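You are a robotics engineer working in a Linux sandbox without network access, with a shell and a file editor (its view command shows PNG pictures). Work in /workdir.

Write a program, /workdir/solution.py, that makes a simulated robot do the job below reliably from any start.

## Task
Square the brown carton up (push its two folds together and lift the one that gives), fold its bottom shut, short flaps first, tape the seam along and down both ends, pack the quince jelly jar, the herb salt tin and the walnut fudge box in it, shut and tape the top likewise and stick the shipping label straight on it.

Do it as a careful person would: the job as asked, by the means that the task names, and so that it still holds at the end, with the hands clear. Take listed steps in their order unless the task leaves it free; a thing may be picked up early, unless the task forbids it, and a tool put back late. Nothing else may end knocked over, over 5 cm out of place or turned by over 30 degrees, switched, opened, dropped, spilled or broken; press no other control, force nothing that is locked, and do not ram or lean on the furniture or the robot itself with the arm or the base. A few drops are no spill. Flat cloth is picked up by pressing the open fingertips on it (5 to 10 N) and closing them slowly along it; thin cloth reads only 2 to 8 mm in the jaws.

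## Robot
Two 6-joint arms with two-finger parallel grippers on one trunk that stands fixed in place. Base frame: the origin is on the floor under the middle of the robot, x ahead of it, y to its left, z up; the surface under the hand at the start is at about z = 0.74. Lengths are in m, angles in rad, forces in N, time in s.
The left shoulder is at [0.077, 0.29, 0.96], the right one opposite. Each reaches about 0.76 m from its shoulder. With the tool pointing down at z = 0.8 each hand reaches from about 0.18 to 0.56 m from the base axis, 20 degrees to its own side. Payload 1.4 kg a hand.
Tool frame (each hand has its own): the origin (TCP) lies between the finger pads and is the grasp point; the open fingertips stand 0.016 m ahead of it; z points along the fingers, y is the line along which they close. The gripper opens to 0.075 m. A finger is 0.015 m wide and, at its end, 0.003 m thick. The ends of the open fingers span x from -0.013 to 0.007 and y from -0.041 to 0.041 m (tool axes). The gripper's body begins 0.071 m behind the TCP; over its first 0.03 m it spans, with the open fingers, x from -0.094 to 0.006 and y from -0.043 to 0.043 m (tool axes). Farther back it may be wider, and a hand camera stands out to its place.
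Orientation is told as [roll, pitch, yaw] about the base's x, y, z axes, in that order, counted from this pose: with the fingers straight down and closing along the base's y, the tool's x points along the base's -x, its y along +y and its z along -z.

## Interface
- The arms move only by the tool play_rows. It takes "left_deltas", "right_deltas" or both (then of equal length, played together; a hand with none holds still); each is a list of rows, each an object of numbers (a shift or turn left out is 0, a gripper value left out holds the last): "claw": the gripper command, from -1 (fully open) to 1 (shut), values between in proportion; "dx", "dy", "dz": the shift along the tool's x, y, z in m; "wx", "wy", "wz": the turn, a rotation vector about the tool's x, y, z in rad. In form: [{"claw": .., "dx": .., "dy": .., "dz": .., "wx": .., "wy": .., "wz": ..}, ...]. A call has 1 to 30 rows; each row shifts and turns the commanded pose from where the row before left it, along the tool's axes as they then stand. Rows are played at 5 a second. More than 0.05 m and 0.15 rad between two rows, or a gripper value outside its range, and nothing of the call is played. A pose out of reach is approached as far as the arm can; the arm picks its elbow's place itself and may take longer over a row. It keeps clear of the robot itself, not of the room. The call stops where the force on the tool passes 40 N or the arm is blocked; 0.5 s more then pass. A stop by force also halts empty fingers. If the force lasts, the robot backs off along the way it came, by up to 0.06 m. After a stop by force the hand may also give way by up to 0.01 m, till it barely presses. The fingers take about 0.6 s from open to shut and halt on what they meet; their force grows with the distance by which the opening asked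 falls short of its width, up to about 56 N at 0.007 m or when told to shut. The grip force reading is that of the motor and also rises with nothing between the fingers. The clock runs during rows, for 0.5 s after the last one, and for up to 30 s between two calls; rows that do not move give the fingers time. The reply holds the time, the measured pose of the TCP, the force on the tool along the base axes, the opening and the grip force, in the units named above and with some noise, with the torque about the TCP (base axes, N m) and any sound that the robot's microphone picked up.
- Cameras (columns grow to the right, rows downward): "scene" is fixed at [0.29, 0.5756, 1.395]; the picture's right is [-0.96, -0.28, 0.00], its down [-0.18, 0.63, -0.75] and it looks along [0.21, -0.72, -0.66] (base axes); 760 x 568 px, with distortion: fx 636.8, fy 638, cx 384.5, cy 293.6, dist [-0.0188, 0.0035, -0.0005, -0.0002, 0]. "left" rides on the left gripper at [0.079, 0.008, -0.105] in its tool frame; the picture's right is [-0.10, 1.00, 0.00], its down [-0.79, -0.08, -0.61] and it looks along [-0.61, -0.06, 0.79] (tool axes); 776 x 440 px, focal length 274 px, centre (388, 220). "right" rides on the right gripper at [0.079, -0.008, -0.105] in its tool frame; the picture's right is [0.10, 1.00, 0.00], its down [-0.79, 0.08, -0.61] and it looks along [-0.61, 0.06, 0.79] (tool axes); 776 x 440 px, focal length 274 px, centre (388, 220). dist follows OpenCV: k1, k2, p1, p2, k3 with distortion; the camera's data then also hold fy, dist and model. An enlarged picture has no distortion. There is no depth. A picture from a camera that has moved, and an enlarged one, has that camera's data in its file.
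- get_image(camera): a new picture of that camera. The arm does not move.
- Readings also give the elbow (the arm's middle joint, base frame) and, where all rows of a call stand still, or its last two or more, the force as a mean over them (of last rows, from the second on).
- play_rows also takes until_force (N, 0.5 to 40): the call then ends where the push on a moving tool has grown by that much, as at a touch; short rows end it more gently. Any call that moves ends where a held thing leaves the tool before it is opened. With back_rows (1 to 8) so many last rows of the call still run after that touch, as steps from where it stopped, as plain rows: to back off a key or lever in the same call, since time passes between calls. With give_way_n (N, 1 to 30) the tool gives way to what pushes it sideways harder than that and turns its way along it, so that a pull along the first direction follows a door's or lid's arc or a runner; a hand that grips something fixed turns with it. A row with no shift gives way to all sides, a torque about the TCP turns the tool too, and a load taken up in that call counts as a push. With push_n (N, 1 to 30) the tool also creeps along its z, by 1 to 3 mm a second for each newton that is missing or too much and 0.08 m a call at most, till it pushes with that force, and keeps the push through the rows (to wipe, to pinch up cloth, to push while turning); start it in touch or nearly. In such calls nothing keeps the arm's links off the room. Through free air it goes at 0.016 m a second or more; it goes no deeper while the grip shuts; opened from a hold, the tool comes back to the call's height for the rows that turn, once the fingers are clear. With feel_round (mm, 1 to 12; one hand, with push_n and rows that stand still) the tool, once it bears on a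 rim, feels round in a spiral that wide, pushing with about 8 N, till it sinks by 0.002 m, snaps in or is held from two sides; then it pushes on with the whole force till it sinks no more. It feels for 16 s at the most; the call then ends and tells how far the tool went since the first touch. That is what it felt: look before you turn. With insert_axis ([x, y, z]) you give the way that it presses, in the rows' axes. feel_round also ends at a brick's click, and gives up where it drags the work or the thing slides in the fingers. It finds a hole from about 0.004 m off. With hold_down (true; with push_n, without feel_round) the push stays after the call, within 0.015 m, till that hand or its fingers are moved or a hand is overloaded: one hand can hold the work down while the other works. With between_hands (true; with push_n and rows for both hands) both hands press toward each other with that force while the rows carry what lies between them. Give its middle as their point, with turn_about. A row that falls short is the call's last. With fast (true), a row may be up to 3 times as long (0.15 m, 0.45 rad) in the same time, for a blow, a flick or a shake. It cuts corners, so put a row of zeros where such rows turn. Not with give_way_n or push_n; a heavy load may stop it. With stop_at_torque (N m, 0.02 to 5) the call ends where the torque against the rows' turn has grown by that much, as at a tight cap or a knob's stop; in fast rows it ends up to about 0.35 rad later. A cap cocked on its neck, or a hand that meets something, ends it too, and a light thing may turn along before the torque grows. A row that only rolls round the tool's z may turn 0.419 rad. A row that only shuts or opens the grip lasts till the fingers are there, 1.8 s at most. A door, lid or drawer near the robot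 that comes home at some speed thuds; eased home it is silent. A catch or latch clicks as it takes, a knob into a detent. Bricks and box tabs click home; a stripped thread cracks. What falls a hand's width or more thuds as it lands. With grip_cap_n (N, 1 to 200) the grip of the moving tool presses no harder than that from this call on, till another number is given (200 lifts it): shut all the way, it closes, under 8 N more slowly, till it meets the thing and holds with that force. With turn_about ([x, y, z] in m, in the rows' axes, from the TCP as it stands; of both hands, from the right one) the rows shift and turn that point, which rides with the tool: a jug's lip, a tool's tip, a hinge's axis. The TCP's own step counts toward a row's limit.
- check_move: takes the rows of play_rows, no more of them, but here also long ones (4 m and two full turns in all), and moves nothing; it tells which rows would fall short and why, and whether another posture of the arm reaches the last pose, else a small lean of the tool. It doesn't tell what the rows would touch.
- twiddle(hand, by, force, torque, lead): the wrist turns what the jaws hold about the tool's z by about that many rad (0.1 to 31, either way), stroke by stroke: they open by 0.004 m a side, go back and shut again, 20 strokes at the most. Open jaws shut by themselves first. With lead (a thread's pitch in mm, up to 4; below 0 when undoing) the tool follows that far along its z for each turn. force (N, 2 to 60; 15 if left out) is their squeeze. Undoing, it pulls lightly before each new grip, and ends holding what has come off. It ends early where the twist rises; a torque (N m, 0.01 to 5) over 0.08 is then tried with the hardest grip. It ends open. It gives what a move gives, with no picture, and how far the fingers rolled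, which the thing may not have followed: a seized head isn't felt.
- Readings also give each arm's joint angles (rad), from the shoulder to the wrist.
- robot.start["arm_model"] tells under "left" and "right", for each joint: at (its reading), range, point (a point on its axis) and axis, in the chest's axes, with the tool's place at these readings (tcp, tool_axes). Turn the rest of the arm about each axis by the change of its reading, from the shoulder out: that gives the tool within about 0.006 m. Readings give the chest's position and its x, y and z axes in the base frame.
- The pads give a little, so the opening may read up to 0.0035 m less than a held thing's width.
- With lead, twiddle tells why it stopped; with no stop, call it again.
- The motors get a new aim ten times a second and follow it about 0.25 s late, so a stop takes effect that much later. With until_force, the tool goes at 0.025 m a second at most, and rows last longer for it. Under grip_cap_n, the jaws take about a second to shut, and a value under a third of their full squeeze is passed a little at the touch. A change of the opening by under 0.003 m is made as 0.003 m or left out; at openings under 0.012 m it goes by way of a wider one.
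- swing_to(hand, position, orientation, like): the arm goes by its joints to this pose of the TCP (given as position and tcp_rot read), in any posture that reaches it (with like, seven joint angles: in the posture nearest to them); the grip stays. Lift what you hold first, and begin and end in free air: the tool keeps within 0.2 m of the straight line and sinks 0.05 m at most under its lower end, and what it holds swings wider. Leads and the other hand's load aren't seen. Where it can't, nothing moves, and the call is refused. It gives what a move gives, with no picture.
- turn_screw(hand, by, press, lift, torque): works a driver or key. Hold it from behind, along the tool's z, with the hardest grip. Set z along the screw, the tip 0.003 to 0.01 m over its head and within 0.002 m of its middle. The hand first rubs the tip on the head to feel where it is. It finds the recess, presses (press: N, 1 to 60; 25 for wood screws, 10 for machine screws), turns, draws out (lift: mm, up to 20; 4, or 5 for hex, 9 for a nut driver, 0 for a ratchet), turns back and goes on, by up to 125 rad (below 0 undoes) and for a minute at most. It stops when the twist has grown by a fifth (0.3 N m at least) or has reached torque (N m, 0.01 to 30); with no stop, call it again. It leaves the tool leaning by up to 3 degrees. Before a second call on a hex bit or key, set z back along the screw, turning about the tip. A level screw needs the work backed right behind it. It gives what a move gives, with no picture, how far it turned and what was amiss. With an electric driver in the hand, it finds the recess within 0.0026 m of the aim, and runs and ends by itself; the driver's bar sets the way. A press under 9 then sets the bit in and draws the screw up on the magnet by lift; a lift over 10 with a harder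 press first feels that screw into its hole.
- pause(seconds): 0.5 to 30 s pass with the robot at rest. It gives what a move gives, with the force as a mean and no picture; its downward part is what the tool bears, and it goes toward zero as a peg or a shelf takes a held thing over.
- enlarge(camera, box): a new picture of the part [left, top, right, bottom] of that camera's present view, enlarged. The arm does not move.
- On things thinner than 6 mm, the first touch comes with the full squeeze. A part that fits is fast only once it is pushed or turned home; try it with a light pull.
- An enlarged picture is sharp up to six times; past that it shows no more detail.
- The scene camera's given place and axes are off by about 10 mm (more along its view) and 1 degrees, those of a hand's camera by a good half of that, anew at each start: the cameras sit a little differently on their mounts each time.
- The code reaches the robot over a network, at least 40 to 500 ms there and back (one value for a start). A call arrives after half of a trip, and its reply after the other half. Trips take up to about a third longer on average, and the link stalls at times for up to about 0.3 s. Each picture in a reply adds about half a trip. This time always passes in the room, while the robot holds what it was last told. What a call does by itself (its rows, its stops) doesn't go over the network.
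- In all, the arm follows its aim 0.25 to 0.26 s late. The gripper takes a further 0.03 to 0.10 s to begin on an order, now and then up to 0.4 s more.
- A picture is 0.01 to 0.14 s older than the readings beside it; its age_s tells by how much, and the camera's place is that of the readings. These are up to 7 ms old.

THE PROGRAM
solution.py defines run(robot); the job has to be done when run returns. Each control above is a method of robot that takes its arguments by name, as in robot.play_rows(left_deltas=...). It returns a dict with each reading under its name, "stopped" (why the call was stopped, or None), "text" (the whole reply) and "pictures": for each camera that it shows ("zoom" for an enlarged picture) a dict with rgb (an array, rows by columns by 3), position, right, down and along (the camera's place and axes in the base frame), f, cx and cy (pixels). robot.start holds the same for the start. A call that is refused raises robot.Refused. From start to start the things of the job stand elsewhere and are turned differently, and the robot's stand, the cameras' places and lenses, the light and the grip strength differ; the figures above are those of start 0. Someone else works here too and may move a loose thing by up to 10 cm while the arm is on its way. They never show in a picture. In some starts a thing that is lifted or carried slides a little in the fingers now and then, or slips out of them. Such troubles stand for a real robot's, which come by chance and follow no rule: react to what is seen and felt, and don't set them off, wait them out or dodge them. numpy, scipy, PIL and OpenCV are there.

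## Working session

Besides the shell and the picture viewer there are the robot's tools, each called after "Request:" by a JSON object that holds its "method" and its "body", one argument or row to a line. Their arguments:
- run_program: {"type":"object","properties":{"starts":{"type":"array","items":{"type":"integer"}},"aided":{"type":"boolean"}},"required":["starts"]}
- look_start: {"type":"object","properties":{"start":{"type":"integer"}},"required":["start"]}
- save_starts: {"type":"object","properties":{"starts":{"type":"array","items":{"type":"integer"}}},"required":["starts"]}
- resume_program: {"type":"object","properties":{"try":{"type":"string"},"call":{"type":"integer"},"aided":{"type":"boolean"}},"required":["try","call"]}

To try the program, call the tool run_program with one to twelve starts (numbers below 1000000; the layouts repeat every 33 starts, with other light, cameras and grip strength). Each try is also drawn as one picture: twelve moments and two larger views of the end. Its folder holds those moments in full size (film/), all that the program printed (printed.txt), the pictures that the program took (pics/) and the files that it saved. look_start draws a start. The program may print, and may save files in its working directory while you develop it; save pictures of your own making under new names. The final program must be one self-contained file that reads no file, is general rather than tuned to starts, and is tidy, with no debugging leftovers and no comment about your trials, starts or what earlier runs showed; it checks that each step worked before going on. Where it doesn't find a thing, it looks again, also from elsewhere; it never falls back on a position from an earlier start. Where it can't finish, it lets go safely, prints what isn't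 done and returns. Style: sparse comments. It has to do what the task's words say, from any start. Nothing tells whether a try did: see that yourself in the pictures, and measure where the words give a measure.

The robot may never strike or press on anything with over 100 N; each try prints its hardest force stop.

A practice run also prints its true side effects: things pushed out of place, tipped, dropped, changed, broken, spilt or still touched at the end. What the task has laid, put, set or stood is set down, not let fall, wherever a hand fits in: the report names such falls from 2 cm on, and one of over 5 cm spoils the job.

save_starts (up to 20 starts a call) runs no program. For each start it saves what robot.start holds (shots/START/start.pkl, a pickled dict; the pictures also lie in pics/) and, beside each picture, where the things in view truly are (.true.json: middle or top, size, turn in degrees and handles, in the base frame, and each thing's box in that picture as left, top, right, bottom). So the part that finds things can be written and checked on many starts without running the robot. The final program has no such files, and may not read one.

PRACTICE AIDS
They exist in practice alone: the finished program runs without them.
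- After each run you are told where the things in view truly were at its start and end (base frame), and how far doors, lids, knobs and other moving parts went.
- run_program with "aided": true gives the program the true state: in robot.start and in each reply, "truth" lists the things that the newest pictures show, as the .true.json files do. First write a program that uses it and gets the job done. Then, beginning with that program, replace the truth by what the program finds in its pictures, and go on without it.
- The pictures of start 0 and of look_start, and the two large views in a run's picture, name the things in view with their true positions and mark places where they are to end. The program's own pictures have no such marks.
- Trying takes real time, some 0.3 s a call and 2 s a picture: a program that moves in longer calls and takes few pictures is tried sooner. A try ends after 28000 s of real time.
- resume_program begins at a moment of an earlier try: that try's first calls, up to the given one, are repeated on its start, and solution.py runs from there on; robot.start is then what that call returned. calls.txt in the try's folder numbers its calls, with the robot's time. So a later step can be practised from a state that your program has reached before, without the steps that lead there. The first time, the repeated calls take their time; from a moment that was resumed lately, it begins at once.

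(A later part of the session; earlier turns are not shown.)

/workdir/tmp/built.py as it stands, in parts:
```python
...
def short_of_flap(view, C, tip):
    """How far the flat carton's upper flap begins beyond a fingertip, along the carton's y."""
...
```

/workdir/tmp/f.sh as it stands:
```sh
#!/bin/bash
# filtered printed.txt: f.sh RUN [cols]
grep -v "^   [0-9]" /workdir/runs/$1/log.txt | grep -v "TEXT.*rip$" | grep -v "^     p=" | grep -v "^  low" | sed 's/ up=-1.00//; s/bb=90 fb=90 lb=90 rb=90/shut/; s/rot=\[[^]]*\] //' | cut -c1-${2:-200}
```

Request:
{"method": "run_program", "body": {
  "starts": [34,35,36,42,43,44,45,51],
  "aided": true
}}

```text
start 34: the program ran to its end; ended at 271 s after 124 calls; force stops 0; side effects: none; picture: runs/086_start34/film.png
truly, at the start (base frame, m): brown carton middle [0.445, -0.071, 0.742], turned -110.0 degrees; quince jelly jar middle [0.416, 0.13, 0.777], turned -100.0 degrees; brown carton inside top [0.401, -0.055, 0.816], turned -110.0 degrees; herb salt tin middle [0.387, 0.23, 0.77], turned -81.0 degrees; walnut fudge box middle [0.278, 0.198, 0.758], turned 121.0 degrees; shipping label middle [0.533, 0.115, 0.815], turned -71.0 degrees; brown carton back bottom flap middle [0.311, -0.176, 0.751], turned to 0.0 degrees (shut 90.0, open 0.0); brown carton front bottom flap middle [0.361, -0.04, 0.742], turned to 0.0 degrees (shut 90.0, open 0.0); brown carton right bottom flap middle [0.304, -0.208, 0.744], turned to -0.0 degrees (shut 90.0, open 0.0); brown carton left bottom flap middle [0.376, -0.011, 0.748], turned to 0.0 degrees (shut 90.0, open 0.0); brown carton back wall middle [0.396, -0.207, 0.751], turned to 178.0 degrees (shut 90.0, open 0.0); brown carton right wall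 middle [0.384, -0.238, 0.744], turned to 2.0 degrees (shut 90.0, open 0.0); brown carton left wall middle [0.457, -0.04, 0.748], turned to 2.0 degrees (shut 90.0, open 0.0); brown carton back top flap middle [0.48, -0.238, 0.751], turned to 0.0 degrees (shut 90.0, open 0.0); label stand middle [0.561, 0.125, 0.777], turned -71.0 degrees; brown carton front top flap middle [0.53, -0.102, 0.742], turned to 0.0 degrees (shut 90.0, open 0.0)
truly, at the end (base frame, m): brown carton middle [0.455, -0.051, 0.742], turned -113.0 degrees; quince jelly jar middle [0.487, 0.241, 0.777], turned -79.0 degrees; brown carton inside top [0.412, -0.033, 0.816], turned -113.0 degrees; herb salt tin middle [0.387, 0.23, 0.77], turned -81.0 degrees; walnut fudge box middle [0.278, 0.198, 0.758], turned 121.0 degrees; shipping label middle [0.533, 0.115, 0.815], turned -71.0 degrees; brown carton right bottom flap middle [0.308, -0.182, 0.744], turned to 0.1 degrees (shut 90.0, open 0.0); brown carton back bottom flap middle [0.317, -0.151, 0.751], turned to 0.2 degrees (shut 90.0, open 0.0); brown carton right wall middle [0.387, -0.215, 0.744], turned to 2.0 degrees (shut 90.0, open 0.0); brown carton back wall middle [0.4, -0.185, 0.751], turned to 178.0 degrees (shut 90.0, open 0.0); brown carton right top flap middle [0.467, -0.248, 0.744], turned to 0.1 degrees (shut 90.0, open 0.0); brown carton back top flap middle [0.483, -0.22, 0.751], turned to 0.1 degrees (shut 90.0, open 0.0); brown carton front bottom flap middle [0.372, -0.017, 0.742], turned to -0.0 degrees (shut 90.0, open 0.0)
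truly, parts that move: brown carton back bottom flap turns from 90 (shut) to 0 (open) degrees: 0 at the start, 0 to 0.2 on the way, 0.2 at the end; brown carton front bottom flap turns from 90 (shut) to 0 (open) degrees: 0 at the start, 0 to 0 on the way, -0 at the end; brown carton right bottom flap turns from 90 (shut) to 0 (open) degrees: -0 at the start, -0 to 0.1 on the way, 0.1 at the end; brown carton left bottom flap turns from 90 (shut) to 0 (open) degrees: 0 at the start, 0 to 0.1 on the way, 0.1 at the end; brown carton back wall turns from 90 (shut) to 0 (open) degrees: 178 at the start, 178 to 178 on the way, 178 at the end; brown carton right wall turns from 90 (shut) to 0 (open) degrees: 2 at the start, 2 to 2 on the way, 2 at the end; brown carton left wall turns from 90 (shut) to 0 (open) degrees: 2 at the start, 2 to 2 on the way, 2 at the end; brown carton back top flap turns from 90 (shut) to 0 (open) degrees: 0 at the start, 0 to 0.1 on the way, 0.1 at the end

start 35: the program ran to its end; ended at 281 s after 192 calls; force stops 1, the hardest at 40 N; side effects: none; picture: runs/086_start35/film.png
truly, at the start (base frame, m): brown carton middle [0.441, -0.183, 0.742], turned -95.0 degrees; quince jelly jar middle [0.452, 0.032, 0.777], turned -88.0 degrees; brown carton inside top [0.394, -0.178, 0.816], turned -95.0 degrees; herb salt tin middle [0.469, 0.134, 0.77], turned -97.0 degrees; walnut fudge box middle [0.365, 0.072, 0.758], turned -101.0 degrees; shipping label middle [0.55, 0.042, 0.815], turned -82.0 degrees; brown carton back bottom flap middle [0.337, -0.319, 0.751], turned to 0.0 degrees (shut 90.0, open 0.0); brown carton front bottom flap middle [0.351, -0.174, 0.742], turned to 0.0 degrees (shut 90.0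, open 0.0); brown carton left bottom flap middle [0.358, -0.142, 0.748], turned to 0.0 degrees (shut 90.0, open 0.0); brown carton back wall middle [0.427, -0.327, 0.751], turned to 178.0 degrees (shut 90.0, open 0.0); brown carton left wall middle [0.444, -0.15, 0.748], turned to 2.0 degrees (shut 90.0, open 0.0); brown carton back top flap middle [0.517, -0.335, 0.751], turned to 0.0 degrees (shut 90.0, open 0.0); brown carton front top flap middle [0.53, -0.191, 0.742], turned to 0.0 degrees (shut 90.0, open 0.0); brown carton left top flap middle [0.529, -0.158, 0.748], turned to 0.0 degrees (shut 90.0, open 0.0); red tape gun middle [0.524, -0.533, 0.769], turned 16.0 degrees; label stand middle [0.579, 0.047, 0.777], turned -82.0 degrees
truly, at the end (base frame, m): brown carton middle [0.476, -0.136, 0.742], turned -103.0 degrees; quince jelly jar middle [0.387, 0.199, 0.777], turned -117.0 degrees; brown carton inside top [0.43, -0.126, 0.816], turned -103.0 degrees; herb salt tin middle [0.469, 0.134, 0.77], turned -97.0 degrees; walnut fudge box middle [0.33, 0.103, 0.758], turned -40.0 degrees; shipping label middle [0.55, 0.042, 0.815], turned -82.0 degrees; brown carton right bottom flap middle [0.352, -0.29, 0.744], turned to 0.1 degrees (shut 90.0, open 0.0); brown carton back bottom flap middle [0.355, -0.257, 0.751], turned to 0.2 degrees (shut 90.0, open 0.0); brown carton right wall middle [0.436, -0.309, 0.744], turned to 2.0 degrees (shut 90.0, open 0.0); brown carton back wall middle [0.443, -0.277, 0.751], turned to 178.0 degrees (shut 90.0, open 0.0); brown carton back top flap middle [0.531, -0.298, 0.751], turned to 0.2 degrees (shut 90.0, open 0.0); brown carton front bottom flap middle [0.388, -0.116, 0.742], turned to 0.0 degrees (shut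 90.0, open 0.0); brown carton left bottom flap middle [0.399, -0.085, 0.748], turned to 0.1 degrees (shut 90.0, open 0.0); brown carton left wall middle [0.483, -0.105, 0.748], turned to 2.0 degrees (shut 90.0, open 0.0); brown carton front top flap middle [0.564, -0.157, 0.742], turned to 0.0 degrees (shut 90.0, open 0.0); red tape gun middle [0.34, -0.639, 0.769], turned 10.0 degrees
truly, parts that move: brown carton back bottom flap turns from 90 (shut) to 0 (open) degrees: 0 at the start, 0 to 0.2 on the way, 0.2 at the end; brown carton front bottom flap turns from 90 (shut) to 0 (open) degrees: 0 at the start, 0 to 0 on the way, 0 at the end; brown carton left bottom flap turns from 90 (shut) to 0 (open) degrees: 0 at the start, 0 to 0.1 on the way, 0.1 at the end; brown carton back wall turns from 90 (shut) to 0 (open) degrees: 178 at the start, 178 to 178 on the way, 178 at the end; brown carton left wall turns from 90 (shut) to 0 (open) degrees: 2 at the start, 2 to 2 on the way, 2 at the end; brown carton back top flap turns from 90 (shut) to 0 (open) degrees: 0 at the start, 0 to 0.2 on the way, 0.2 at the end; brown carton front top flap turns from 90 (shut) to 0 (open) degrees: 0 at the start, 0 to 0 on the way, 0 at the end; brown carton left top flap turns from 90 (shut) to 0 (open) degrees: 0 at the start, 0 to 0.1 on the way, 0.1 at the end

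start 36: the program ran to its end; ended at 314 s after 183 calls; force stops 0; side effects: none; picture: runs/086_start36/film.png
truly, at the start (base frame, m): brown carton middle [0.445, -0.167, 0.742], turned -90.0 degrees; quince jelly jar middle [0.446, 0.01, 0.777], turned -90.0 degrees; brown carton inside top [0.398, -0.167, 0.816], turned -90.0 degrees; herb salt tin middle [0.446, 0.11, 0.77], turned -90.0 degrees; walnut fudge box middle [0.317, 0.093, 0.758], turned 64.0 degrees; shipping label middle [0.559, 0.05, 0.815], turned -90.0 degrees; brown carton left bottom flap middle [0.359, -0.135, 0.748], turned to 0.0 degrees (shut 90.0, open 0.0); brown carton front bottom flap middle [0.355, -0.167, 0.742], turned to 0.0 degrees (shut 90.0, open 0.0); brown carton left wall middle [0.445, -0.135, 0.748], turned to 2.0 degrees (shut 90.0, open 0.0); brown carton back bottom flap middle [0.355, -0.312, 0.751], turned to 0.0 degrees (shut 90.0, open 0.0); brown carton right bottom flap middle [0.359, -0.345, 0.744], turned to -0.0 degrees (shut 90.0, open 0.0); brown carton back wall middle [0.445, -0.312, 0.751], turned to 178.0 degrees (shut 90.0, open 0.0); brown carton left top flap middle [0.532, -0.135, 0.748], turned to 0.0 degrees (shut 90.0, open 0.0); brown carton front top flap middle [0.536, -0.167, 0.742], turned to 0.0 degrees (shut 90.0, open 0.0); brown carton right wall middle [0.445, -0.345, 0.744], turned to 2.0 degrees (shut 90.0, open 0.0); brown carton back top flap middle [0.535, -0.312, 0.751], turned to 0.0 degrees (shut 90.0, open 0.0)
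truly, at the end (base frame, m): brown carton middle [0.468, -0.083, 0.742], turned -106.0 degrees; quince jelly jar middle [0.531, 0.18, 0.777], turned -91.0 degrees; brown carton inside top [0.423, -0.071, 0.816], turned -106.0 degrees; herb salt tin middle [0.446, 0.11, 0.77], turned -90.0 degrees; walnut fudge box middle [0.313, 0.139, 0.758], turned 120.0 degrees; shipping label middle [0.559, 0.05, 0.815], turned -90.0 degrees; brown carton right bottom flap middle [0.336, -0.231, 0.744], turned to 0.0 degrees (shut 90.0, open 0.0); brown carton right wall middle [0.419, -0.254, 0.744], turned to 2.0 degrees (shut 90.0, open 0.0); brown carton back bottom flap middle [0.342, -0.198, 0.751], turned to 0.1 degrees (shut 90.0, open 0.0); brown carton back wall middle [0.428, -0.223, 0.751], turned to 178.0 degrees (shut 90.0, open 0.0); brown carton right top flap middle [0.502, -0.278, 0.744], turned to 0.0 degrees (shut 90.0, open 0.0); brown carton back top flap middle [0.515, -0.248, 0.75], turned to 0.4 degrees (shut 90.0, open 0.0); brown carton front bottom flap middle [0.381, -0.059, 0.742], turned to 0.9 degrees (shut 90.0, open 0.0); brown carton left bottom flap middle [0.394, -0.028, 0.749], turned to -1.0 degrees (shut 90.0, open 0.0); brown carton left wall middle [0.477, -0.052, 0.748], turned to 2.0 degrees (shut 90.0, open 0.0); brown carton front top flap middle [0.555, -0.108, 0.742], turned to 0.0 degrees (shut 90.0, open 0.0)
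truly, parts that move: brown carton left bottom flap turns from 90 (shut) to 0 (open) degrees: 0 at the start, -1.4 to 0.1 on the way, -1 at the end; brown carton front bottom flap turns from 90 (shut) to 0 (open) degrees: 0 at the start, 0 to 2.6 on the way, 0.9 at the end; brown carton left wall turns from 90 (shut) to 0 (open) degrees: 2 at the start, 2 to 15.2 on the way, 2 at the end; brown carton back bottom flap turns from 90 (shut) to 0 (open) degrees: 0 at the start, 0 to 1.5 on the way, 0.1 at the end; brown carton right bottom flap turns from 90 (shut) to 0 (open) degrees: -0 at the start, -0.4 to 0.1 on the way, 0 at the end; brown carton back wall turns from 90 (shut) to 0 (open) degrees: 178 at the start, 164.8 to 178 on the way, 178 at the end; brown carton left top flap turns from 90 (shut) to 0 (open) degrees: 0 at the start, 0 to 0.2 on the way, 0.2 at the end; brown carton front top flap turns from 90 (shut) to 0 (open) degrees: 0 at the start, 0 to 0 on the way, 0 at the end

start 42: the program ran to its end; ended at 303 s after 162 calls; force stops 0; side effects: none; picture: runs/086_start42/film.png
truly, at the start (base frame, m): brown carton middle [0.469, -0.104, 0.742], turned -73.0 degrees; quince jelly jar middle [0.448, 0.169, 0.777], turned -86.0 degrees; brown carton inside top [0.424, -0.118, 0.816], turned -73.0 degrees; herb salt tin middle [0.439, 0.277, 0.77], turned -107.0 degrees; walnut fudge box middle [0.339, 0.168, 0.758], turned 47.0 degrees; shipping label middle [0.557, 0.213, 0.815], turned -127.0 degrees; brown carton left bottom flap middle [0.377, -0.098, 0.748], turned to 0.0 degrees (shut 90.0, open 0.0); brown carton front bottom flap middle [0.383, -0.13, 0.742], turned to 0.0 degrees (shut 90.0, open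 0.0); brown carton left wall middle [0.46, -0.073, 0.748], turned to 2.0 degrees (shut 90.0, open 0.0); brown carton back bottom flap middle [0.424, -0.269, 0.751], turned to 0.0 degrees (shut 90.0, open 0.0); brown carton right bottom flap middle [0.437, -0.299, 0.744], turned to -0.0 degrees (shut 90.0, open 0.0); brown carton left top flap middle [0.543, -0.049, 0.748], turned to 0.0 degrees (shut 90.0, open 0.0); brown carton back wall middle [0.51, -0.243, 0.751], turned to 178.0 degrees (shut 90.0, open 0.0); brown carton front top flap middle [0.556, -0.079, 0.742], turned to 0.0 degrees (shut 90.0, open 0.0); brown carton back top flap middle [0.597, -0.218, 0.751], turned to 0.0 degrees (shut 90.0, open 0.0); red tape gun middle [0.469, -0.437, 0.769], turned 23.0 degrees
truly, at the end (base frame, m): brown carton middle [0.485, -0.046, 0.742], turned -87.0 degrees; quince jelly jar middle [0.448, 0.169, 0.777], turned -86.0 degrees; brown carton inside top [0.438, -0.049, 0.816], turned -87.0 degrees; herb salt tin middle [0.439, 0.277, 0.77], turned -107.0 degrees; walnut fudge box middle [0.339, 0.168, 0.758], turned 47.0 degrees; shipping label middle [0.557, 0.213, 0.815], turned -127.0 degrees; brown carton right bottom flap middle [0.41, -0.228, 0.744], turned to -0.1 degrees (shut 90.0, open 0.0); brown carton back bottom flap middle [0.404, -0.196, 0.75], turned to 0.5 degrees (shut 90.0, open 0.0); brown carton right wall middle [0.496, -0.223, 0.744], turned to 2.0 degrees (shut 90.0, open 0.0); brown carton back wall middle [0.494, -0.191, 0.751], turned to 178.0 degrees (shut 90.0, open 0.0); brown carton right top flap middle [0.582, -0.218, 0.744], turned to -0.0 degrees (shut 90.0, open 0.0); brown carton back top flap middle [0.584, -0.185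, 0.751], turned to 0.0 degrees (shut 90.0, open 0.0); brown carton front bottom flap middle [0.396, -0.051, 0.742], turned to -0.0 degrees (shut 90.0, open 0.0); brown carton left bottom flap middle [0.398, -0.018, 0.748], turned to 0.0 degrees (shut 90.0, open 0.0); brown carton left wall middle [0.484, -0.013, 0.748], turned to 2.0 degrees (shut 90.0, open 0.0); brown carton front top flap middle [0.575, -0.041, 0.742], turned to 0.1 degrees (shut 90.0, open 0.0)
truly, parts that move: brown carton left bottom flap turns from 90 (shut) to 0 (open) degrees: 0 at the start, -0.1 to 0 on the way, 0 at the end; brown carton front bottom flap turns from 90 (shut) to 0 (open) degrees: 0 at the start, -0.1 to 0 on the way, -0 at the end; brown carton left wall turns from 90 (shut) to 0 (open) degrees: 2 at the start, 2 to 2 on the way, 2 at the end; brown carton back bottom flap turns from 90 (shut) to 0 (open) degrees: 0 at the start, 0 to 0.6 on the way, 0.5 at the end; brown carton right bottom flap turns from 90 (shut) to 0 (open) degrees: -0 at the start, -0.2 to -0 on the way, -0.1 at the end; brown carton left top flap turns from 90 (shut) to 0 (open) degrees: 0 at the start, 0 to 0 on the way, 0 at the end; brown carton back wall turns from 90 (shut) to 0 (open) degrees: 178 at the start, 178 to 178 on the way, 178 at the end; brown carton front top flap turns from 90 (shut) to 0 (open) degrees: 0 at the start, 0 to 0.1 on the way, 0.1 at the end

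start 43: the program ran to its end; ended at 315 s after 193 calls; force stops 0; side effects: none; picture: runs/086_start43/film.png
truly, at the start (base frame, m): brown carton middle [0.39, -0.141, 0.742], turned -98.0 degrees; quince jelly jar middle [0.41, 0.042, 0.777], turned -102.0 degrees; brown carton inside top [0.343, -0.134, 0.816], turned -98.0 degrees; herb salt tin middle [0.431, 0.174, 0.77], turned -73.0 degrees; walnut fudge box middle [0.298, 0.104, 0.758], turned -179.0 degrees; shipping label middle [0.543, 0.11, 0.815], turned -110.0 degrees; brown carton left bottom flap middle [0.309, -0.097, 0.748], turned to 0.0 degrees (shut 90.0, open 0.0); brown carton front bottom flap middle [0.301, -0.129, 0.742], turned to 0.0 degrees (shut 90.0, open 0.0); brown carton left wall middle [0.394, -0.108, 0.748], turned to 2.0 degrees (shut 90.0, open 0.0); brown carton back bottom flap middle [0.281, -0.272, 0.751], turned to 0.0 degrees (shut 90.0, open 0.0); brown carton back wall middle [0.37, -0.284, 0.751], turned to 178.0 degrees (shut 90.0, open 0.0); brown carton right bottom flap middle [0.28, -0.305, 0.744], turned to -0.0 degrees (shut 90.0, open 0.0); brown carton left top flap middle [0.48, -0.12, 0.748], turned to 0.0 degrees (shut 90.0, open 0.0); brown carton right wall middle [0.366, -0.317, 0.744], turned to 2.0 degrees (shut 90.0, open 0.0); brown carton front top flap middle [0.479, -0.153, 0.742], turned to 0.0 degrees (shut 90.0, open 0.0); brown carton back top flap middle [0.459, -0.297, 0.751], turned to 0.0 degrees (shut 90.0, open 0.0)
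truly, at the end (base frame, m): brown carton middle [0.458, -0.08, 0.742], turned -116.0 degrees; quince jelly jar middle [0.327, 0.203, 0.777], turned -82.0 degrees; brown carton inside top [0.416, -0.059, 0.816], turned -116.0 degrees; herb salt tin middle [0.431, 0.174, 0.77], turned -73.0 degrees; walnut fudge box middle [0.288, 0.322, 0.758], turned -169.0 degrees; shipping label middle [0.543, 0.11, 0.815], turned -110.0 degrees; brown carton right bottom flap middle [0.302, -0.201, 0.744], turned to 0.1 degrees (shut 90.0, open 0.0); brown carton back bottom flap middle [0.313, -0.17, 0.751], turned to 0.3 degrees (shut 90.0, open 0.0); brown carton right wall middle [0.38, -0.239, 0.744], turned to 2.0 degrees (shut 90.0, open 0.0); brown carton back wall middle [0.394, -0.21, 0.751], turned to 178.0 degrees (shut 90.0, open 0.0); brown carton right top flap middle [0.457, -0.277, 0.744], turned to 0.1 degrees (shut 90.0, open 0.0); brown carton back top flap middle [0.475, -0.249, 0.751], turned to 0.3 degrees (shut 90.0, open 0.0); brown carton front bottom flap middle [0.377, -0.04, 0.742], turned to 0.0 degrees (shut 90.0, open 0.0); brown carton left bottom flap middle [0.395, -0.012, 0.748], turned to 0.1 degrees (shut 90.0, open 0.0); brown carton left wall middle [0.472, -0.05, 0.748], turned to 2.0 degrees (shut 90.0, open 0.0); brown carton front top flap middle [0.539, -0.119, 0.742], turned to -0.0 degrees (shut 90.0, open 0.0)
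truly, parts that move: brown carton left bottom flap turns from 90 (shut) to 0 (open) degrees: 0 at the start, 0 to 0.1 on the way, 0.1 at the end; brown carton front bottom flap turns from 90 (shut) to 0 (open) degrees: 0 at the start, 0 to 0 on the way, 0 at the end; brown carton left wall turns from 90 (shut) to 0 (open) degrees: 2 at the start, 2 to 2 on the way, 2 at the end; brown carton back bottom flap turns from 90 (shut) to 0 (open) degrees: 0 at the start, 0 to 0.3 on the way, 0.3 at the end; brown carton back wall turns from 90 (shut) to 0 (open) degrees: 178 at the start, 178 to 178 on the way, 178 at the end; brown carton right bottom flap turns from 90 (shut) to 0 (open) degrees: -0 at the start, -0 to 0.1 on the way, 0.1 at the end; brown carton left top flap turns from 90 (shut) to 0 (open) degrees: 0 at the start, 0 to 0.2 on the way, 0.2 at the end; brown carton right wall turns from 90 (shut) to 0 (open) degrees: 2 at the start, 2 to 2 on the way, 2 at the end

start 44: the program ran to its end; ended at 291 s after 182 calls; force stops 0; side effects: none; picture: runs/086_start44/film.png
truly, at the start (base frame, m): brown carton middle [0.408, -0.154, 0.742], turned -63.0 degrees; quince jelly jar middle [0.406, 0.098, 0.777], turned -67.0 degrees; brown carton inside top [0.366, -0.175, 0.816], turned -63.0 degrees; herb salt tin middle [0.418, 0.211, 0.77], turned -56.0 degrees; walnut fudge box middle [0.269, 0.144, 0.758], turned -151.0 degrees; shipping label middle [0.539, 0.139, 0.815], turned -92.0 degrees; brown carton left bottom flap middle [0.316, -0.164, 0.748], turned to 0.0 degrees (shut 90.0, open 0.0); brown carton front bottom flap middle [0.327, -0.195, 0.742], turned to 0.0 degrees (shut 90.0, open 0.0); brown carton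 left wall middle [0.393, -0.125, 0.748], turned to 2.0 degrees (shut 90.0, open 0.0); brown carton left top flap middle [0.47, -0.086, 0.748], turned to 0.0 degrees (shut 90.0, open 0.0); brown carton back bottom flap middle [0.393, -0.324, 0.751], turned to 0.0 degrees (shut 90.0, open 0.0); brown carton front top flap middle [0.488, -0.113, 0.742], turned to 0.0 degrees (shut 90.0, open 0.0); brown carton back wall middle [0.473, -0.283, 0.751], turned to 178.0 degrees (shut 90.0, open 0.0); brown carton right bottom flap middle [0.411, -0.351, 0.744], turned to -0.0 degrees (shut 90.0, open 0.0); label stand middle [0.568, 0.138, 0.777], turned -92.0 degrees; brown carton right wall middle [0.488, -0.313, 0.744], turned to 2.0 degrees (shut 90.0, open 0.0)
truly, at the end (base frame, m): brown carton middle [0.47, -0.025, 0.742], turned -101.0 degrees; quince jelly jar middle [0.329, 0.264, 0.777], turned -48.0 degrees; brown carton inside top [0.424, -0.017, 0.816], turned -101.0 degrees; herb salt tin middle [0.418, 0.211, 0.77], turned -56.0 degrees; walnut fudge box middle [0.269, 0.144, 0.758], turned -151.0 degrees; shipping label middle [0.539, 0.139, 0.815], turned -92.0 degrees; brown carton right bottom flap middle [0.352, -0.184, 0.744], turned to 0.0 degrees (shut 90.0, open 0.0); brown carton right wall middle [0.437, -0.2, 0.744], turned to 2.0 degrees (shut 90.0, open 0.0); brown carton back bottom flap middle [0.355, -0.151, 0.751], turned to -0.0 degrees (shut 90.0, open 0.0); brown carton back wall middle [0.443, -0.168, 0.751], turned to 178.0 degrees (shut 90.0, open 0.0); brown carton right top flap middle [0.522, -0.216, 0.744], turned to -0.0 degrees (shut 90.0, open 0.0); brown carton back top flap middle [0.532, -0.185, 0.75], turned to 0.4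 degrees (shut 90.0, open 0.0); brown carton front bottom flap middle [0.382, -0.009, 0.742], turned to -0.1 degrees (shut 90.0, open 0.0); brown carton left bottom flap middle [0.391, 0.023, 0.748], turned to 0.3 degrees (shut 90.0, open 0.0); brown carton left wall middle [0.476, 0.007, 0.748], turned to 2.0 degrees (shut 90.0, open 0.0); brown carton front top flap middle [0.559, -0.042, 0.742], turned to 0.1 degrees (shut 90.0, open 0.0)
truly, parts that move: brown carton left bottom flap turns from 90 (shut) to 0 (open) degrees: 0 at the start, 0 to 0.3 on the way, 0.3 at the end; brown carton front bottom flap turns from 90 (shut) to 0 (open) degrees: 0 at the start, -0.1 to 0 on the way, -0.1 at the end; brown carton left wall turns from 90 (shut) to 0 (open) degrees: 2 at the start, 2 to 2 on the way, 2 at the end; brown carton left top flap turns from 90 (shut) to 0 (open) degrees: 0 at the start, 0 to 0.2 on the way, 0.2 at the end; brown carton back bottom flap turns from 90 (shut) to 0 (open) degrees: 0 at the start, 0 to 0.2 on the way, -0 at the end; brown carton front top flap turns from 90 (shut) to 0 (open) degrees: 0 at the start, 0 to 0.1 on the way, 0.1 at the end; brown carton back wall turns from 90 (shut) to 0 (open) degrees: 178 at the start, 178 to 178 on the way, 178 at the end; brown carton right bottom flap turns from 90 (shut) to 0 (open) degrees: -0 at the start, -0 to 0.1 on the way, 0 at the end

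start 45: the program ran to its end; ended at 326 s after 208 calls; force stops 0; side effects: none; picture: runs/086_start45/film.png
truly, at the start (base frame, m): brown carton middle [0.474, -0.157, 0.742], turned -88.0 degrees; quince jelly jar middle [0.44, 0.065, 0.777], turned -84.0 degrees; brown carton inside top [0.427, -0.159, 0.816], turned -88.0 degrees; herb salt tin middle [0.459, 0.162, 0.77], turned -97.0 degrees; walnut fudge box middle [0.342, 0.068, 0.758], turned -76.0 degrees; shipping label middle [0.566, 0.074, 0.815], turned -104.0 degrees; brown carton left bottom flap middle [0.387, -0.128, 0.748], turned to 0.0 degrees (shut 90.0, open 0.0); brown carton front bottom flap middle [0.384, -0.161, 0.742], turned to 0.0 degrees (shut 90.0, open 0.0); brown carton back bottom flap middle [0.39, -0.305, 0.751], turned to 0.0 degrees (shut 90.0, open 0.0); brown carton left wall middle [0.473, -0.124, 0.748], turned to 2.0 degrees (shut 90.0, open 0.0); brown carton right bottom flap middle [0.395, -0.338, 0.744], turned to -0.0 degrees (shut 90.0, open 0.0); brown carton back wall middle [0.48, -0.302, 0.751], turned to 178.0 degrees (shut 90.0, open 0.0); brown carton right wall middle [0.482, -0.335, 0.744], turned to 2.0 degrees (shut 90.0, open 0.0); brown carton left top flap middle [0.559, -0.121, 0.748], turned to 0.0 degrees (shut 90.0, open 0.0); brown carton front top flap middle [0.564, -0.153, 0.742], turned to 0.0 degrees (shut 90.0, open 0.0); brown carton back top flap middle [0.57, -0.298, 0.751], turned to 0.0 degrees (shut 90.0, open 0.0)
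truly, at the end (base frame, m): brown carton middle [0.513, -0.069, 0.742], turned -105.0 degrees; quince jelly jar middle [0.365, 0.227, 0.777], turned -84.0 degrees; brown carton inside top [0.467, -0.057, 0.816], turned -105.0 degrees; herb salt tin middle [0.459, 0.162, 0.77], turned -97.0 degrees; walnut fudge box middle [0.31, 0.114, 0.758], turned -39.0 degrees; shipping label middle [0.566, 0.074, 0.815], turned -104.0 degrees; brown carton right bottom flap middle [0.384, -0.219, 0.744], turned to -0.0 degrees (shut 90.0, open 0.0); brown carton right wall middle [0.467, -0.241, 0.744], turned to 2.0 degrees (shut 90.0, open 0.0); brown carton back bottom flap middle [0.388, -0.186, 0.751], turned to -0.1 degrees (shut 90.0, open 0.0); brown carton back wall middle [0.475, -0.209, 0.751], turned to 178.0 degrees (shut 90.0, open 0.0); brown carton right top flap middle [0.55, -0.263, 0.744], turned to -0.0 degrees (shut 90.0, open 0.0); brown carton back top flap middle [0.563, -0.232, 0.75], turned to 0.4 degrees (shut 90.0, open 0.0); brown carton front bottom flap middle [0.426, -0.046, 0.742], turned to 0.0 degrees (shut 90.0, open 0.0); brown carton left bottom flap middle [0.438, -0.016, 0.748], turned to 0.2 degrees (shut 90.0, open 0.0); brown carton left wall middle [0.521, -0.038, 0.748], turned to 2.0 degrees (shut 90.0, open 0.0); brown carton front top flap middle [0.6, -0.092, 0.742], turned to 0.0 degrees (shut 90.0, open 0.0)
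truly, parts that move: brown carton left bottom flap turns from 90 (shut) to 0 (open) degrees: 0 at the start, 0 to 0.2 on the way, 0.2 at the end; brown carton front bottom flap turns from 90 (shut) to 0 (open) degrees: 0 at the start, 0 to 0 on the way, 0 at the end; brown carton back bottom flap turns from 90 (shut) to 0 (open) degrees: 0 at the start, -0.1 to 0.2 on the way, -0.1 at the end; brown carton left wall turns from 90 (shut) to 0 (open) degrees: 2 at the start, 2 to 2 on the way, 2 at the end; brown carton right bottom flap turns from 90 (shut) to 0 (open) degrees: -0 at the start, -0 to 0.2 on the way, -0 at the end; brown carton back wall turns from 90 (shut) to 0 (open) degrees: 178 at the start, 178 to 178 on the way, 178 at the end; brown carton right wall turns from 90 (shut) to 0 (open) degrees: 2 at the start, 2 to 2 on the way, 2 at the end; brown carton left top flap turns from 90 (shut) to 0 (open) degrees: 0 at the start, 0 to 0.2 on the way, 0.2 at the end

start 51: the program ran to its end; ended at 275 s after 176 calls; force stops 1, the hardest at 40 N; side effects: none; picture: runs/086_start51/film.png
truly, at the start (base frame, m): brown carton middle [0.413, -0.213, 0.742], turned -83.0 degrees; quince jelly jar middle [0.396, 0.01, 0.777], turned -90.0 degrees; brown carton inside top [0.367, -0.219, 0.816], turned -83.0 degrees; herb salt tin middle [0.423, 0.139, 0.77], turned -85.0 degrees; walnut fudge box middle [0.293, 0.052, 0.758], turned 30.0 degrees; shipping label middle [0.496, 0.036, 0.815], turned -111.0 degrees; brown carton left bottom flap middle [0.324, -0.191, 0.748], turned to 0.0 degrees (shut 90.0, open 0.0); brown carton front bottom flap middle [0.324, -0.224, 0.742], turned to 0.0 degrees (shut 90.0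, open 0.0); brown carton back bottom flap middle [0.341, -0.368, 0.751], turned to 0.0 degrees (shut 90.0, open 0.0); brown carton left wall middle [0.41, -0.181, 0.748], turned to 2.0 degrees (shut 90.0, open 0.0); brown carton right bottom flap middle [0.349, -0.4, 0.744], turned to -0.0 degrees (shut 90.0, open 0.0); brown carton back wall middle [0.431, -0.357, 0.751], turned to 178.0 degrees (shut 90.0, open 0.0); brown carton right wall middle [0.435, -0.39, 0.744], turned to 2.0 degrees (shut 90.0, open 0.0); brown carton left top flap middle [0.495, -0.171, 0.748], turned to 0.0 degrees (shut 90.0, open 0.0); brown carton front top flap middle [0.503, -0.203, 0.742], turned to 0.0 degrees (shut 90.0, open 0.0); brown carton back top flap middle [0.52, -0.346, 0.751], turned to 0.0 degrees (shut 90.0, open 0.0)
truly, at the end (base frame, m): brown carton middle [0.468, -0.134, 0.742], turned -96.0 degrees; quince jelly jar middle [0.334, 0.184, 0.777], turned -110.0 degrees; brown carton inside top [0.422, -0.129, 0.816], turned -96.0 degrees; herb salt tin middle [0.423, 0.139, 0.77], turned -85.0 degrees; walnut fudge box middle [0.293, 0.052, 0.758], turned 30.0 degrees; shipping label middle [0.496, 0.036, 0.815], turned -111.0 degrees; brown carton right bottom flap middle [0.365, -0.302, 0.744], turned to 0.3 degrees (shut 90.0, open 0.0); brown carton back bottom flap middle [0.365, -0.269, 0.751], turned to 0.1 degrees (shut 90.0, open 0.0); brown carton right wall middle [0.451, -0.31, 0.744], turned to 2.0 degrees (shut 90.0, open 0.0); brown carton back wall middle [0.454, -0.278, 0.751], turned to 178.0 degrees (shut 90.0, open 0.0); brown carton right top flap middle [0.537, -0.319, 0.745], turned to 0.5 degrees (shut 90.0, open 0.0); brown carton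 back top flap middle [0.544, -0.287, 0.751], turned to -0.3 degrees (shut 90.0, open 0.0); brown carton front bottom flap middle [0.379, -0.125, 0.742], turned to 0.1 degrees (shut 90.0, open 0.0); brown carton left bottom flap middle [0.386, -0.093, 0.748], turned to -0.1 degrees (shut 90.0, open 0.0); red tape gun middle [0.373, -0.657, 0.769], turned 9.0 degrees; brown carton left wall middle [0.472, -0.101, 0.748], turned to 2.0 degrees (shut 90.0, open 0.0)
truly, parts that move: brown carton left bottom flap turns from 90 (shut) to 0 (open) degrees: 0 at the start, -0.2 to 0 on the way, -0.1 at the end; brown carton front bottom flap turns from 90 (shut) to 0 (open) degrees: 0 at the start, -1.1 to 0.1 on the way, 0.1 at the end; brown carton back bottom flap turns from 90 (shut) to 0 (open) degrees: 0 at the start, 0 to 0.1 on the way, 0.1 at the end; brown carton left wall turns from 90 (shut) to 0 (open) degrees: 2 at the start, 2 to 14.6 on the way, 2 at the end; brown carton right bottom flap turns from 90 (shut) to 0 (open) degrees: -0 at the start, -0.1 to 0.8 on the way, 0.3 at the end; brown carton back wall turns from 90 (shut) to 0 (open) degrees: 178 at the start, 165.4 to 178 on the way, 178 at the end; brown carton right wall turns from 90 (shut) to 0 (open) degrees: 2 at the start, 2 to 14.6 on the way, 2 at the end; brown carton left top flap turns from 90 (shut) to 0 (open) degrees: 0 at the start, 0 to 0 on the way, 0 at the end
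```

```bash
cd /workdir
for s in 34 36 42 45; do echo == $s; bash tmp/f.sh 086_start$s 200 | sed -n '/open_up?/,$p' | sed -E 's/ up=-?0.00//; s/r:\[.*//' | head -12 | cut -c1-130; done
```

```text
== 34
[73 179s] open_up? [ 418 -140  746] yaw=-110 wall=2.0  | err=[-0.4  0.6 -0.2] wall+0.0  slr:0.87/1.3 
[77 184s] (down) [ 418 -140  746] yaw=-110 wall=2.0  l:[  22 -145    5] e=[-1 -1  1] 
[79 187s] (in) [ 418 -140  746] yaw=-110 wall=2.0  l:[  19 -143    3] e=[ -3 -21   0] 
[81 189s] (closed) [ 418 -140  746] yaw=-110 wall=2.0  l:[  19 -143    2] e=[ -3 -21  -1] 
[83 191s] (pinned) [ 418 -140  746] yaw=-110 wall=2.0  l:[  20 -143    3] e=[ -2 -21  -1] 
[86 191s] open_up? [ 418 -140  746] yaw=-110 wall=2.0  | err=[-0.5 -0.7 -0.3] wall+0.0  slr:0.88/1.3 
[90 197s] (touch) [ 424 -130  747] yaw=-110 wall=2.0  l:[  33 -145    3] e=[ -2 -21  -1] 
[92 200s] (18) [ 425 -117  767] yaw=-113 wall=2.0  l:[  48 -143  -16] e=[ -1 -21  -1] 
[94 202s] (eased) [ 425 -119  746] yaw=-112 wall=2.0  l:[  49 -143    3] e=[ -1 -21  -1] 
[97 205s] (unpinned) [ 425 -119  746] yaw=-112 wall=2.0  l:[  49 -153   33] e=[-3 -3 -2] 
[101 210s] open_up [ 425 -119  746] yaw=-112 wall=2.0  | err=[-0.5  1.5 -1.8] wall-1.2  slr:0.69/1.4 
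HITCH the flat carton lies out of reach
== 36
[73 160s] open_up? [ 444 -240  746] yaw=-90 wall=2.0  | err=[-0.4  1.1 -0.2] wall+0.0  slr:0.92/1.2 
[78 168s] (down) [ 444 -240  746] yaw=-90 wall=2.0  l:[  20 -142    5] e=[-1  1  2] 
[80 171s] (in) [ 444 -240  746] yaw=-90 wall=2.0  l:[  20 -139    4] e=[ -1 -17   0] 
[82 173s] (closed) [ 444 -240  746] yaw=-90 wall=2.0  l:[  20 -137    3] e=[ -1 -16  -1] 
[84 175s] (pinned) [ 444 -240  746] yaw=-90 wall=2.0  l:[  21 -137    5] e=[  0 -16   1] 
[87 175s] open_up? [ 444 -240  746] yaw=-90 wall=2.0  | err=[-0.2 -0.2 -0.3] wall+0.0  slr:0.86/1.3 
[91 182s] (touch) [ 446 -227  746] yaw=-91 wall=2.0  l:[  38 -139    5] e=[  1 -16   1] 
[93 185s] (18) [ 440 -215  746] yaw=-94 wall=2.0  l:[  57 -135    5] e=[  1 -16   1] 
[95 187s] (eased) [ 440 -215  746] yaw=-94 wall=2.0  l:[  57 -135    5] e=[  1 -16   1] 
[98 191s] (unpinned) [ 443 -215  746] yaw=-94 wall=2.0  l:[  61 -152   36] e=[ 1 -2  1] 
[102 197s] open_up [ 443 -215  746] yaw=-94 wall=2.0  | err=[ 0.   2.4 -0.9] wall-0.5  slr:0.70/1.8 
[106 205s] open_up? [ 443 -215  746] yaw=-94 wall=2.0  | err=[-0.3  1.8 -1.3] wall-0.8  slr:0.86/2.6 
== 42
[60 149s] open_up? [ 489 -175  746] yaw=-74 wall=2.0  | err=[ 0.7  0.6 -0.3] wall+0.0  slr:0.89/1.0 
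[64 156s] (down) [ 489 -175  746] yaw=-74 wall=2.0  l:[  22 -143    4] e=[-2  0  0] 
[66 159s] (in) [ 489 -175  746] yaw=-74 wall=2.0  l:[  25 -137    3] e=[  1 -16  -1] 
[68 162s] (closed) [ 490 -175  746] yaw=-74 wall=2.0  l:[  26 -125    3] e=[ 3 -3 -1] 
[70 164s] (pinned) [ 490 -175  746] yaw=-74 wall=2.0  l:[  27 -124    4] e=[ 4 -2  0] 
[73 164s] open_up? [ 490 -175  746] yaw=-74 wall=2.0  | err=[ 1.4  0.4 -0.3] wall+0.0  slr:0.86/1.1 
[77 172s] (touch) [ 489 -172  746] yaw=-73 wall=2.0  l:[  29 -124    4] e=[ 4 -2  0] 
[79 175s] (18) [ 488 -162  746] yaw=-72 wall=2.0  l:[  34 -124    4] e=[ 3 -2  0] 
[81 178s] (eased) [ 489 -164  746] yaw=-72 wall=2.0  l:[  34 -125    4] e=[ 3 -1  0] 
[84 182s] (unpinned) [ 489 -164  746] yaw=-72 wall=2.0  l:[  34 -151   38] e=[3 0 3] 
[88 188s] open_up [ 489 -164  746] yaw=-72 wall=2.0  | err=[-3.4 -0.6  0.1] wall+0.3 fb+7 slr:0.57/2.0 
[92 197s] open_up? [ 489 -164  746] yaw=-72 wall=2.0  | err=[ 0.9  0.9 -1. ] wall-0.6  slr:0.91/2.2 
== 45
[95 184s] open_up? [ 474 -230  746] yaw=-87 wall=2.0  | err=[ 0.3  0.9 -0.3] wall+0.0  slr:0.65/1.5 
[100 190s] (down) [ 474 -230  746] yaw=-87 wall=2.0  l:[  22 -142    3] e=[ 1  1 -1] 
[102 193s] (in) [ 474 -230  746] yaw=-87 wall=2.0  l:[  20 -138    2] e=[  0 -17  -1] 
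[104 195s] (closed) [ 474 -230  746] yaw=-87 wall=2.0  l:[  20 -134    1] e=[ -1 -14  -3] 
[106 197s] (pinned) [ 474 -230  746] yaw=-87 wall=2.0  l:[  21 -135    2] e=[  1 -14  -1] 
[109 197s] open_up? [ 474 -230  746] yaw=-87 wall=2.0  | err=[ 0.1  0.1 -0.3] wall+0.0  slr:0.94/1.3 
[113 203s] (touch) [ 476 -221  746] yaw=-89 wall=2.0  l:[  36 -138    2] e=[  1 -14  -1] 
[115 206s] (18) [ 477 -214  746] yaw=-94 wall=2.0  l:[  55 -142    2] e=[  2 -14  -1] 
[117 208s] (eased) [ 477 -214  746] yaw=-94 wall=2.0  l:[  55 -142    2] e=[  2 -14  -1] 
[120 211s] (unpinned) [ 477 -214  746] yaw=-94 wall=2.0  l:[  53 -155   34] e=[-4  2 -1] 
[124 217s] open_up [ 477 -213  746] yaw=-94 wall=2.0  | err=[0.8 2.8 0.4] wall+0.5  slr:0.69/2.0 
[128 224s] open_up? [ 478 -214  746] yaw=-94 wall=2.0  | err=[ 2.2  3.8 -1.6] wall-1.1  slr:0.84/2.6 
```

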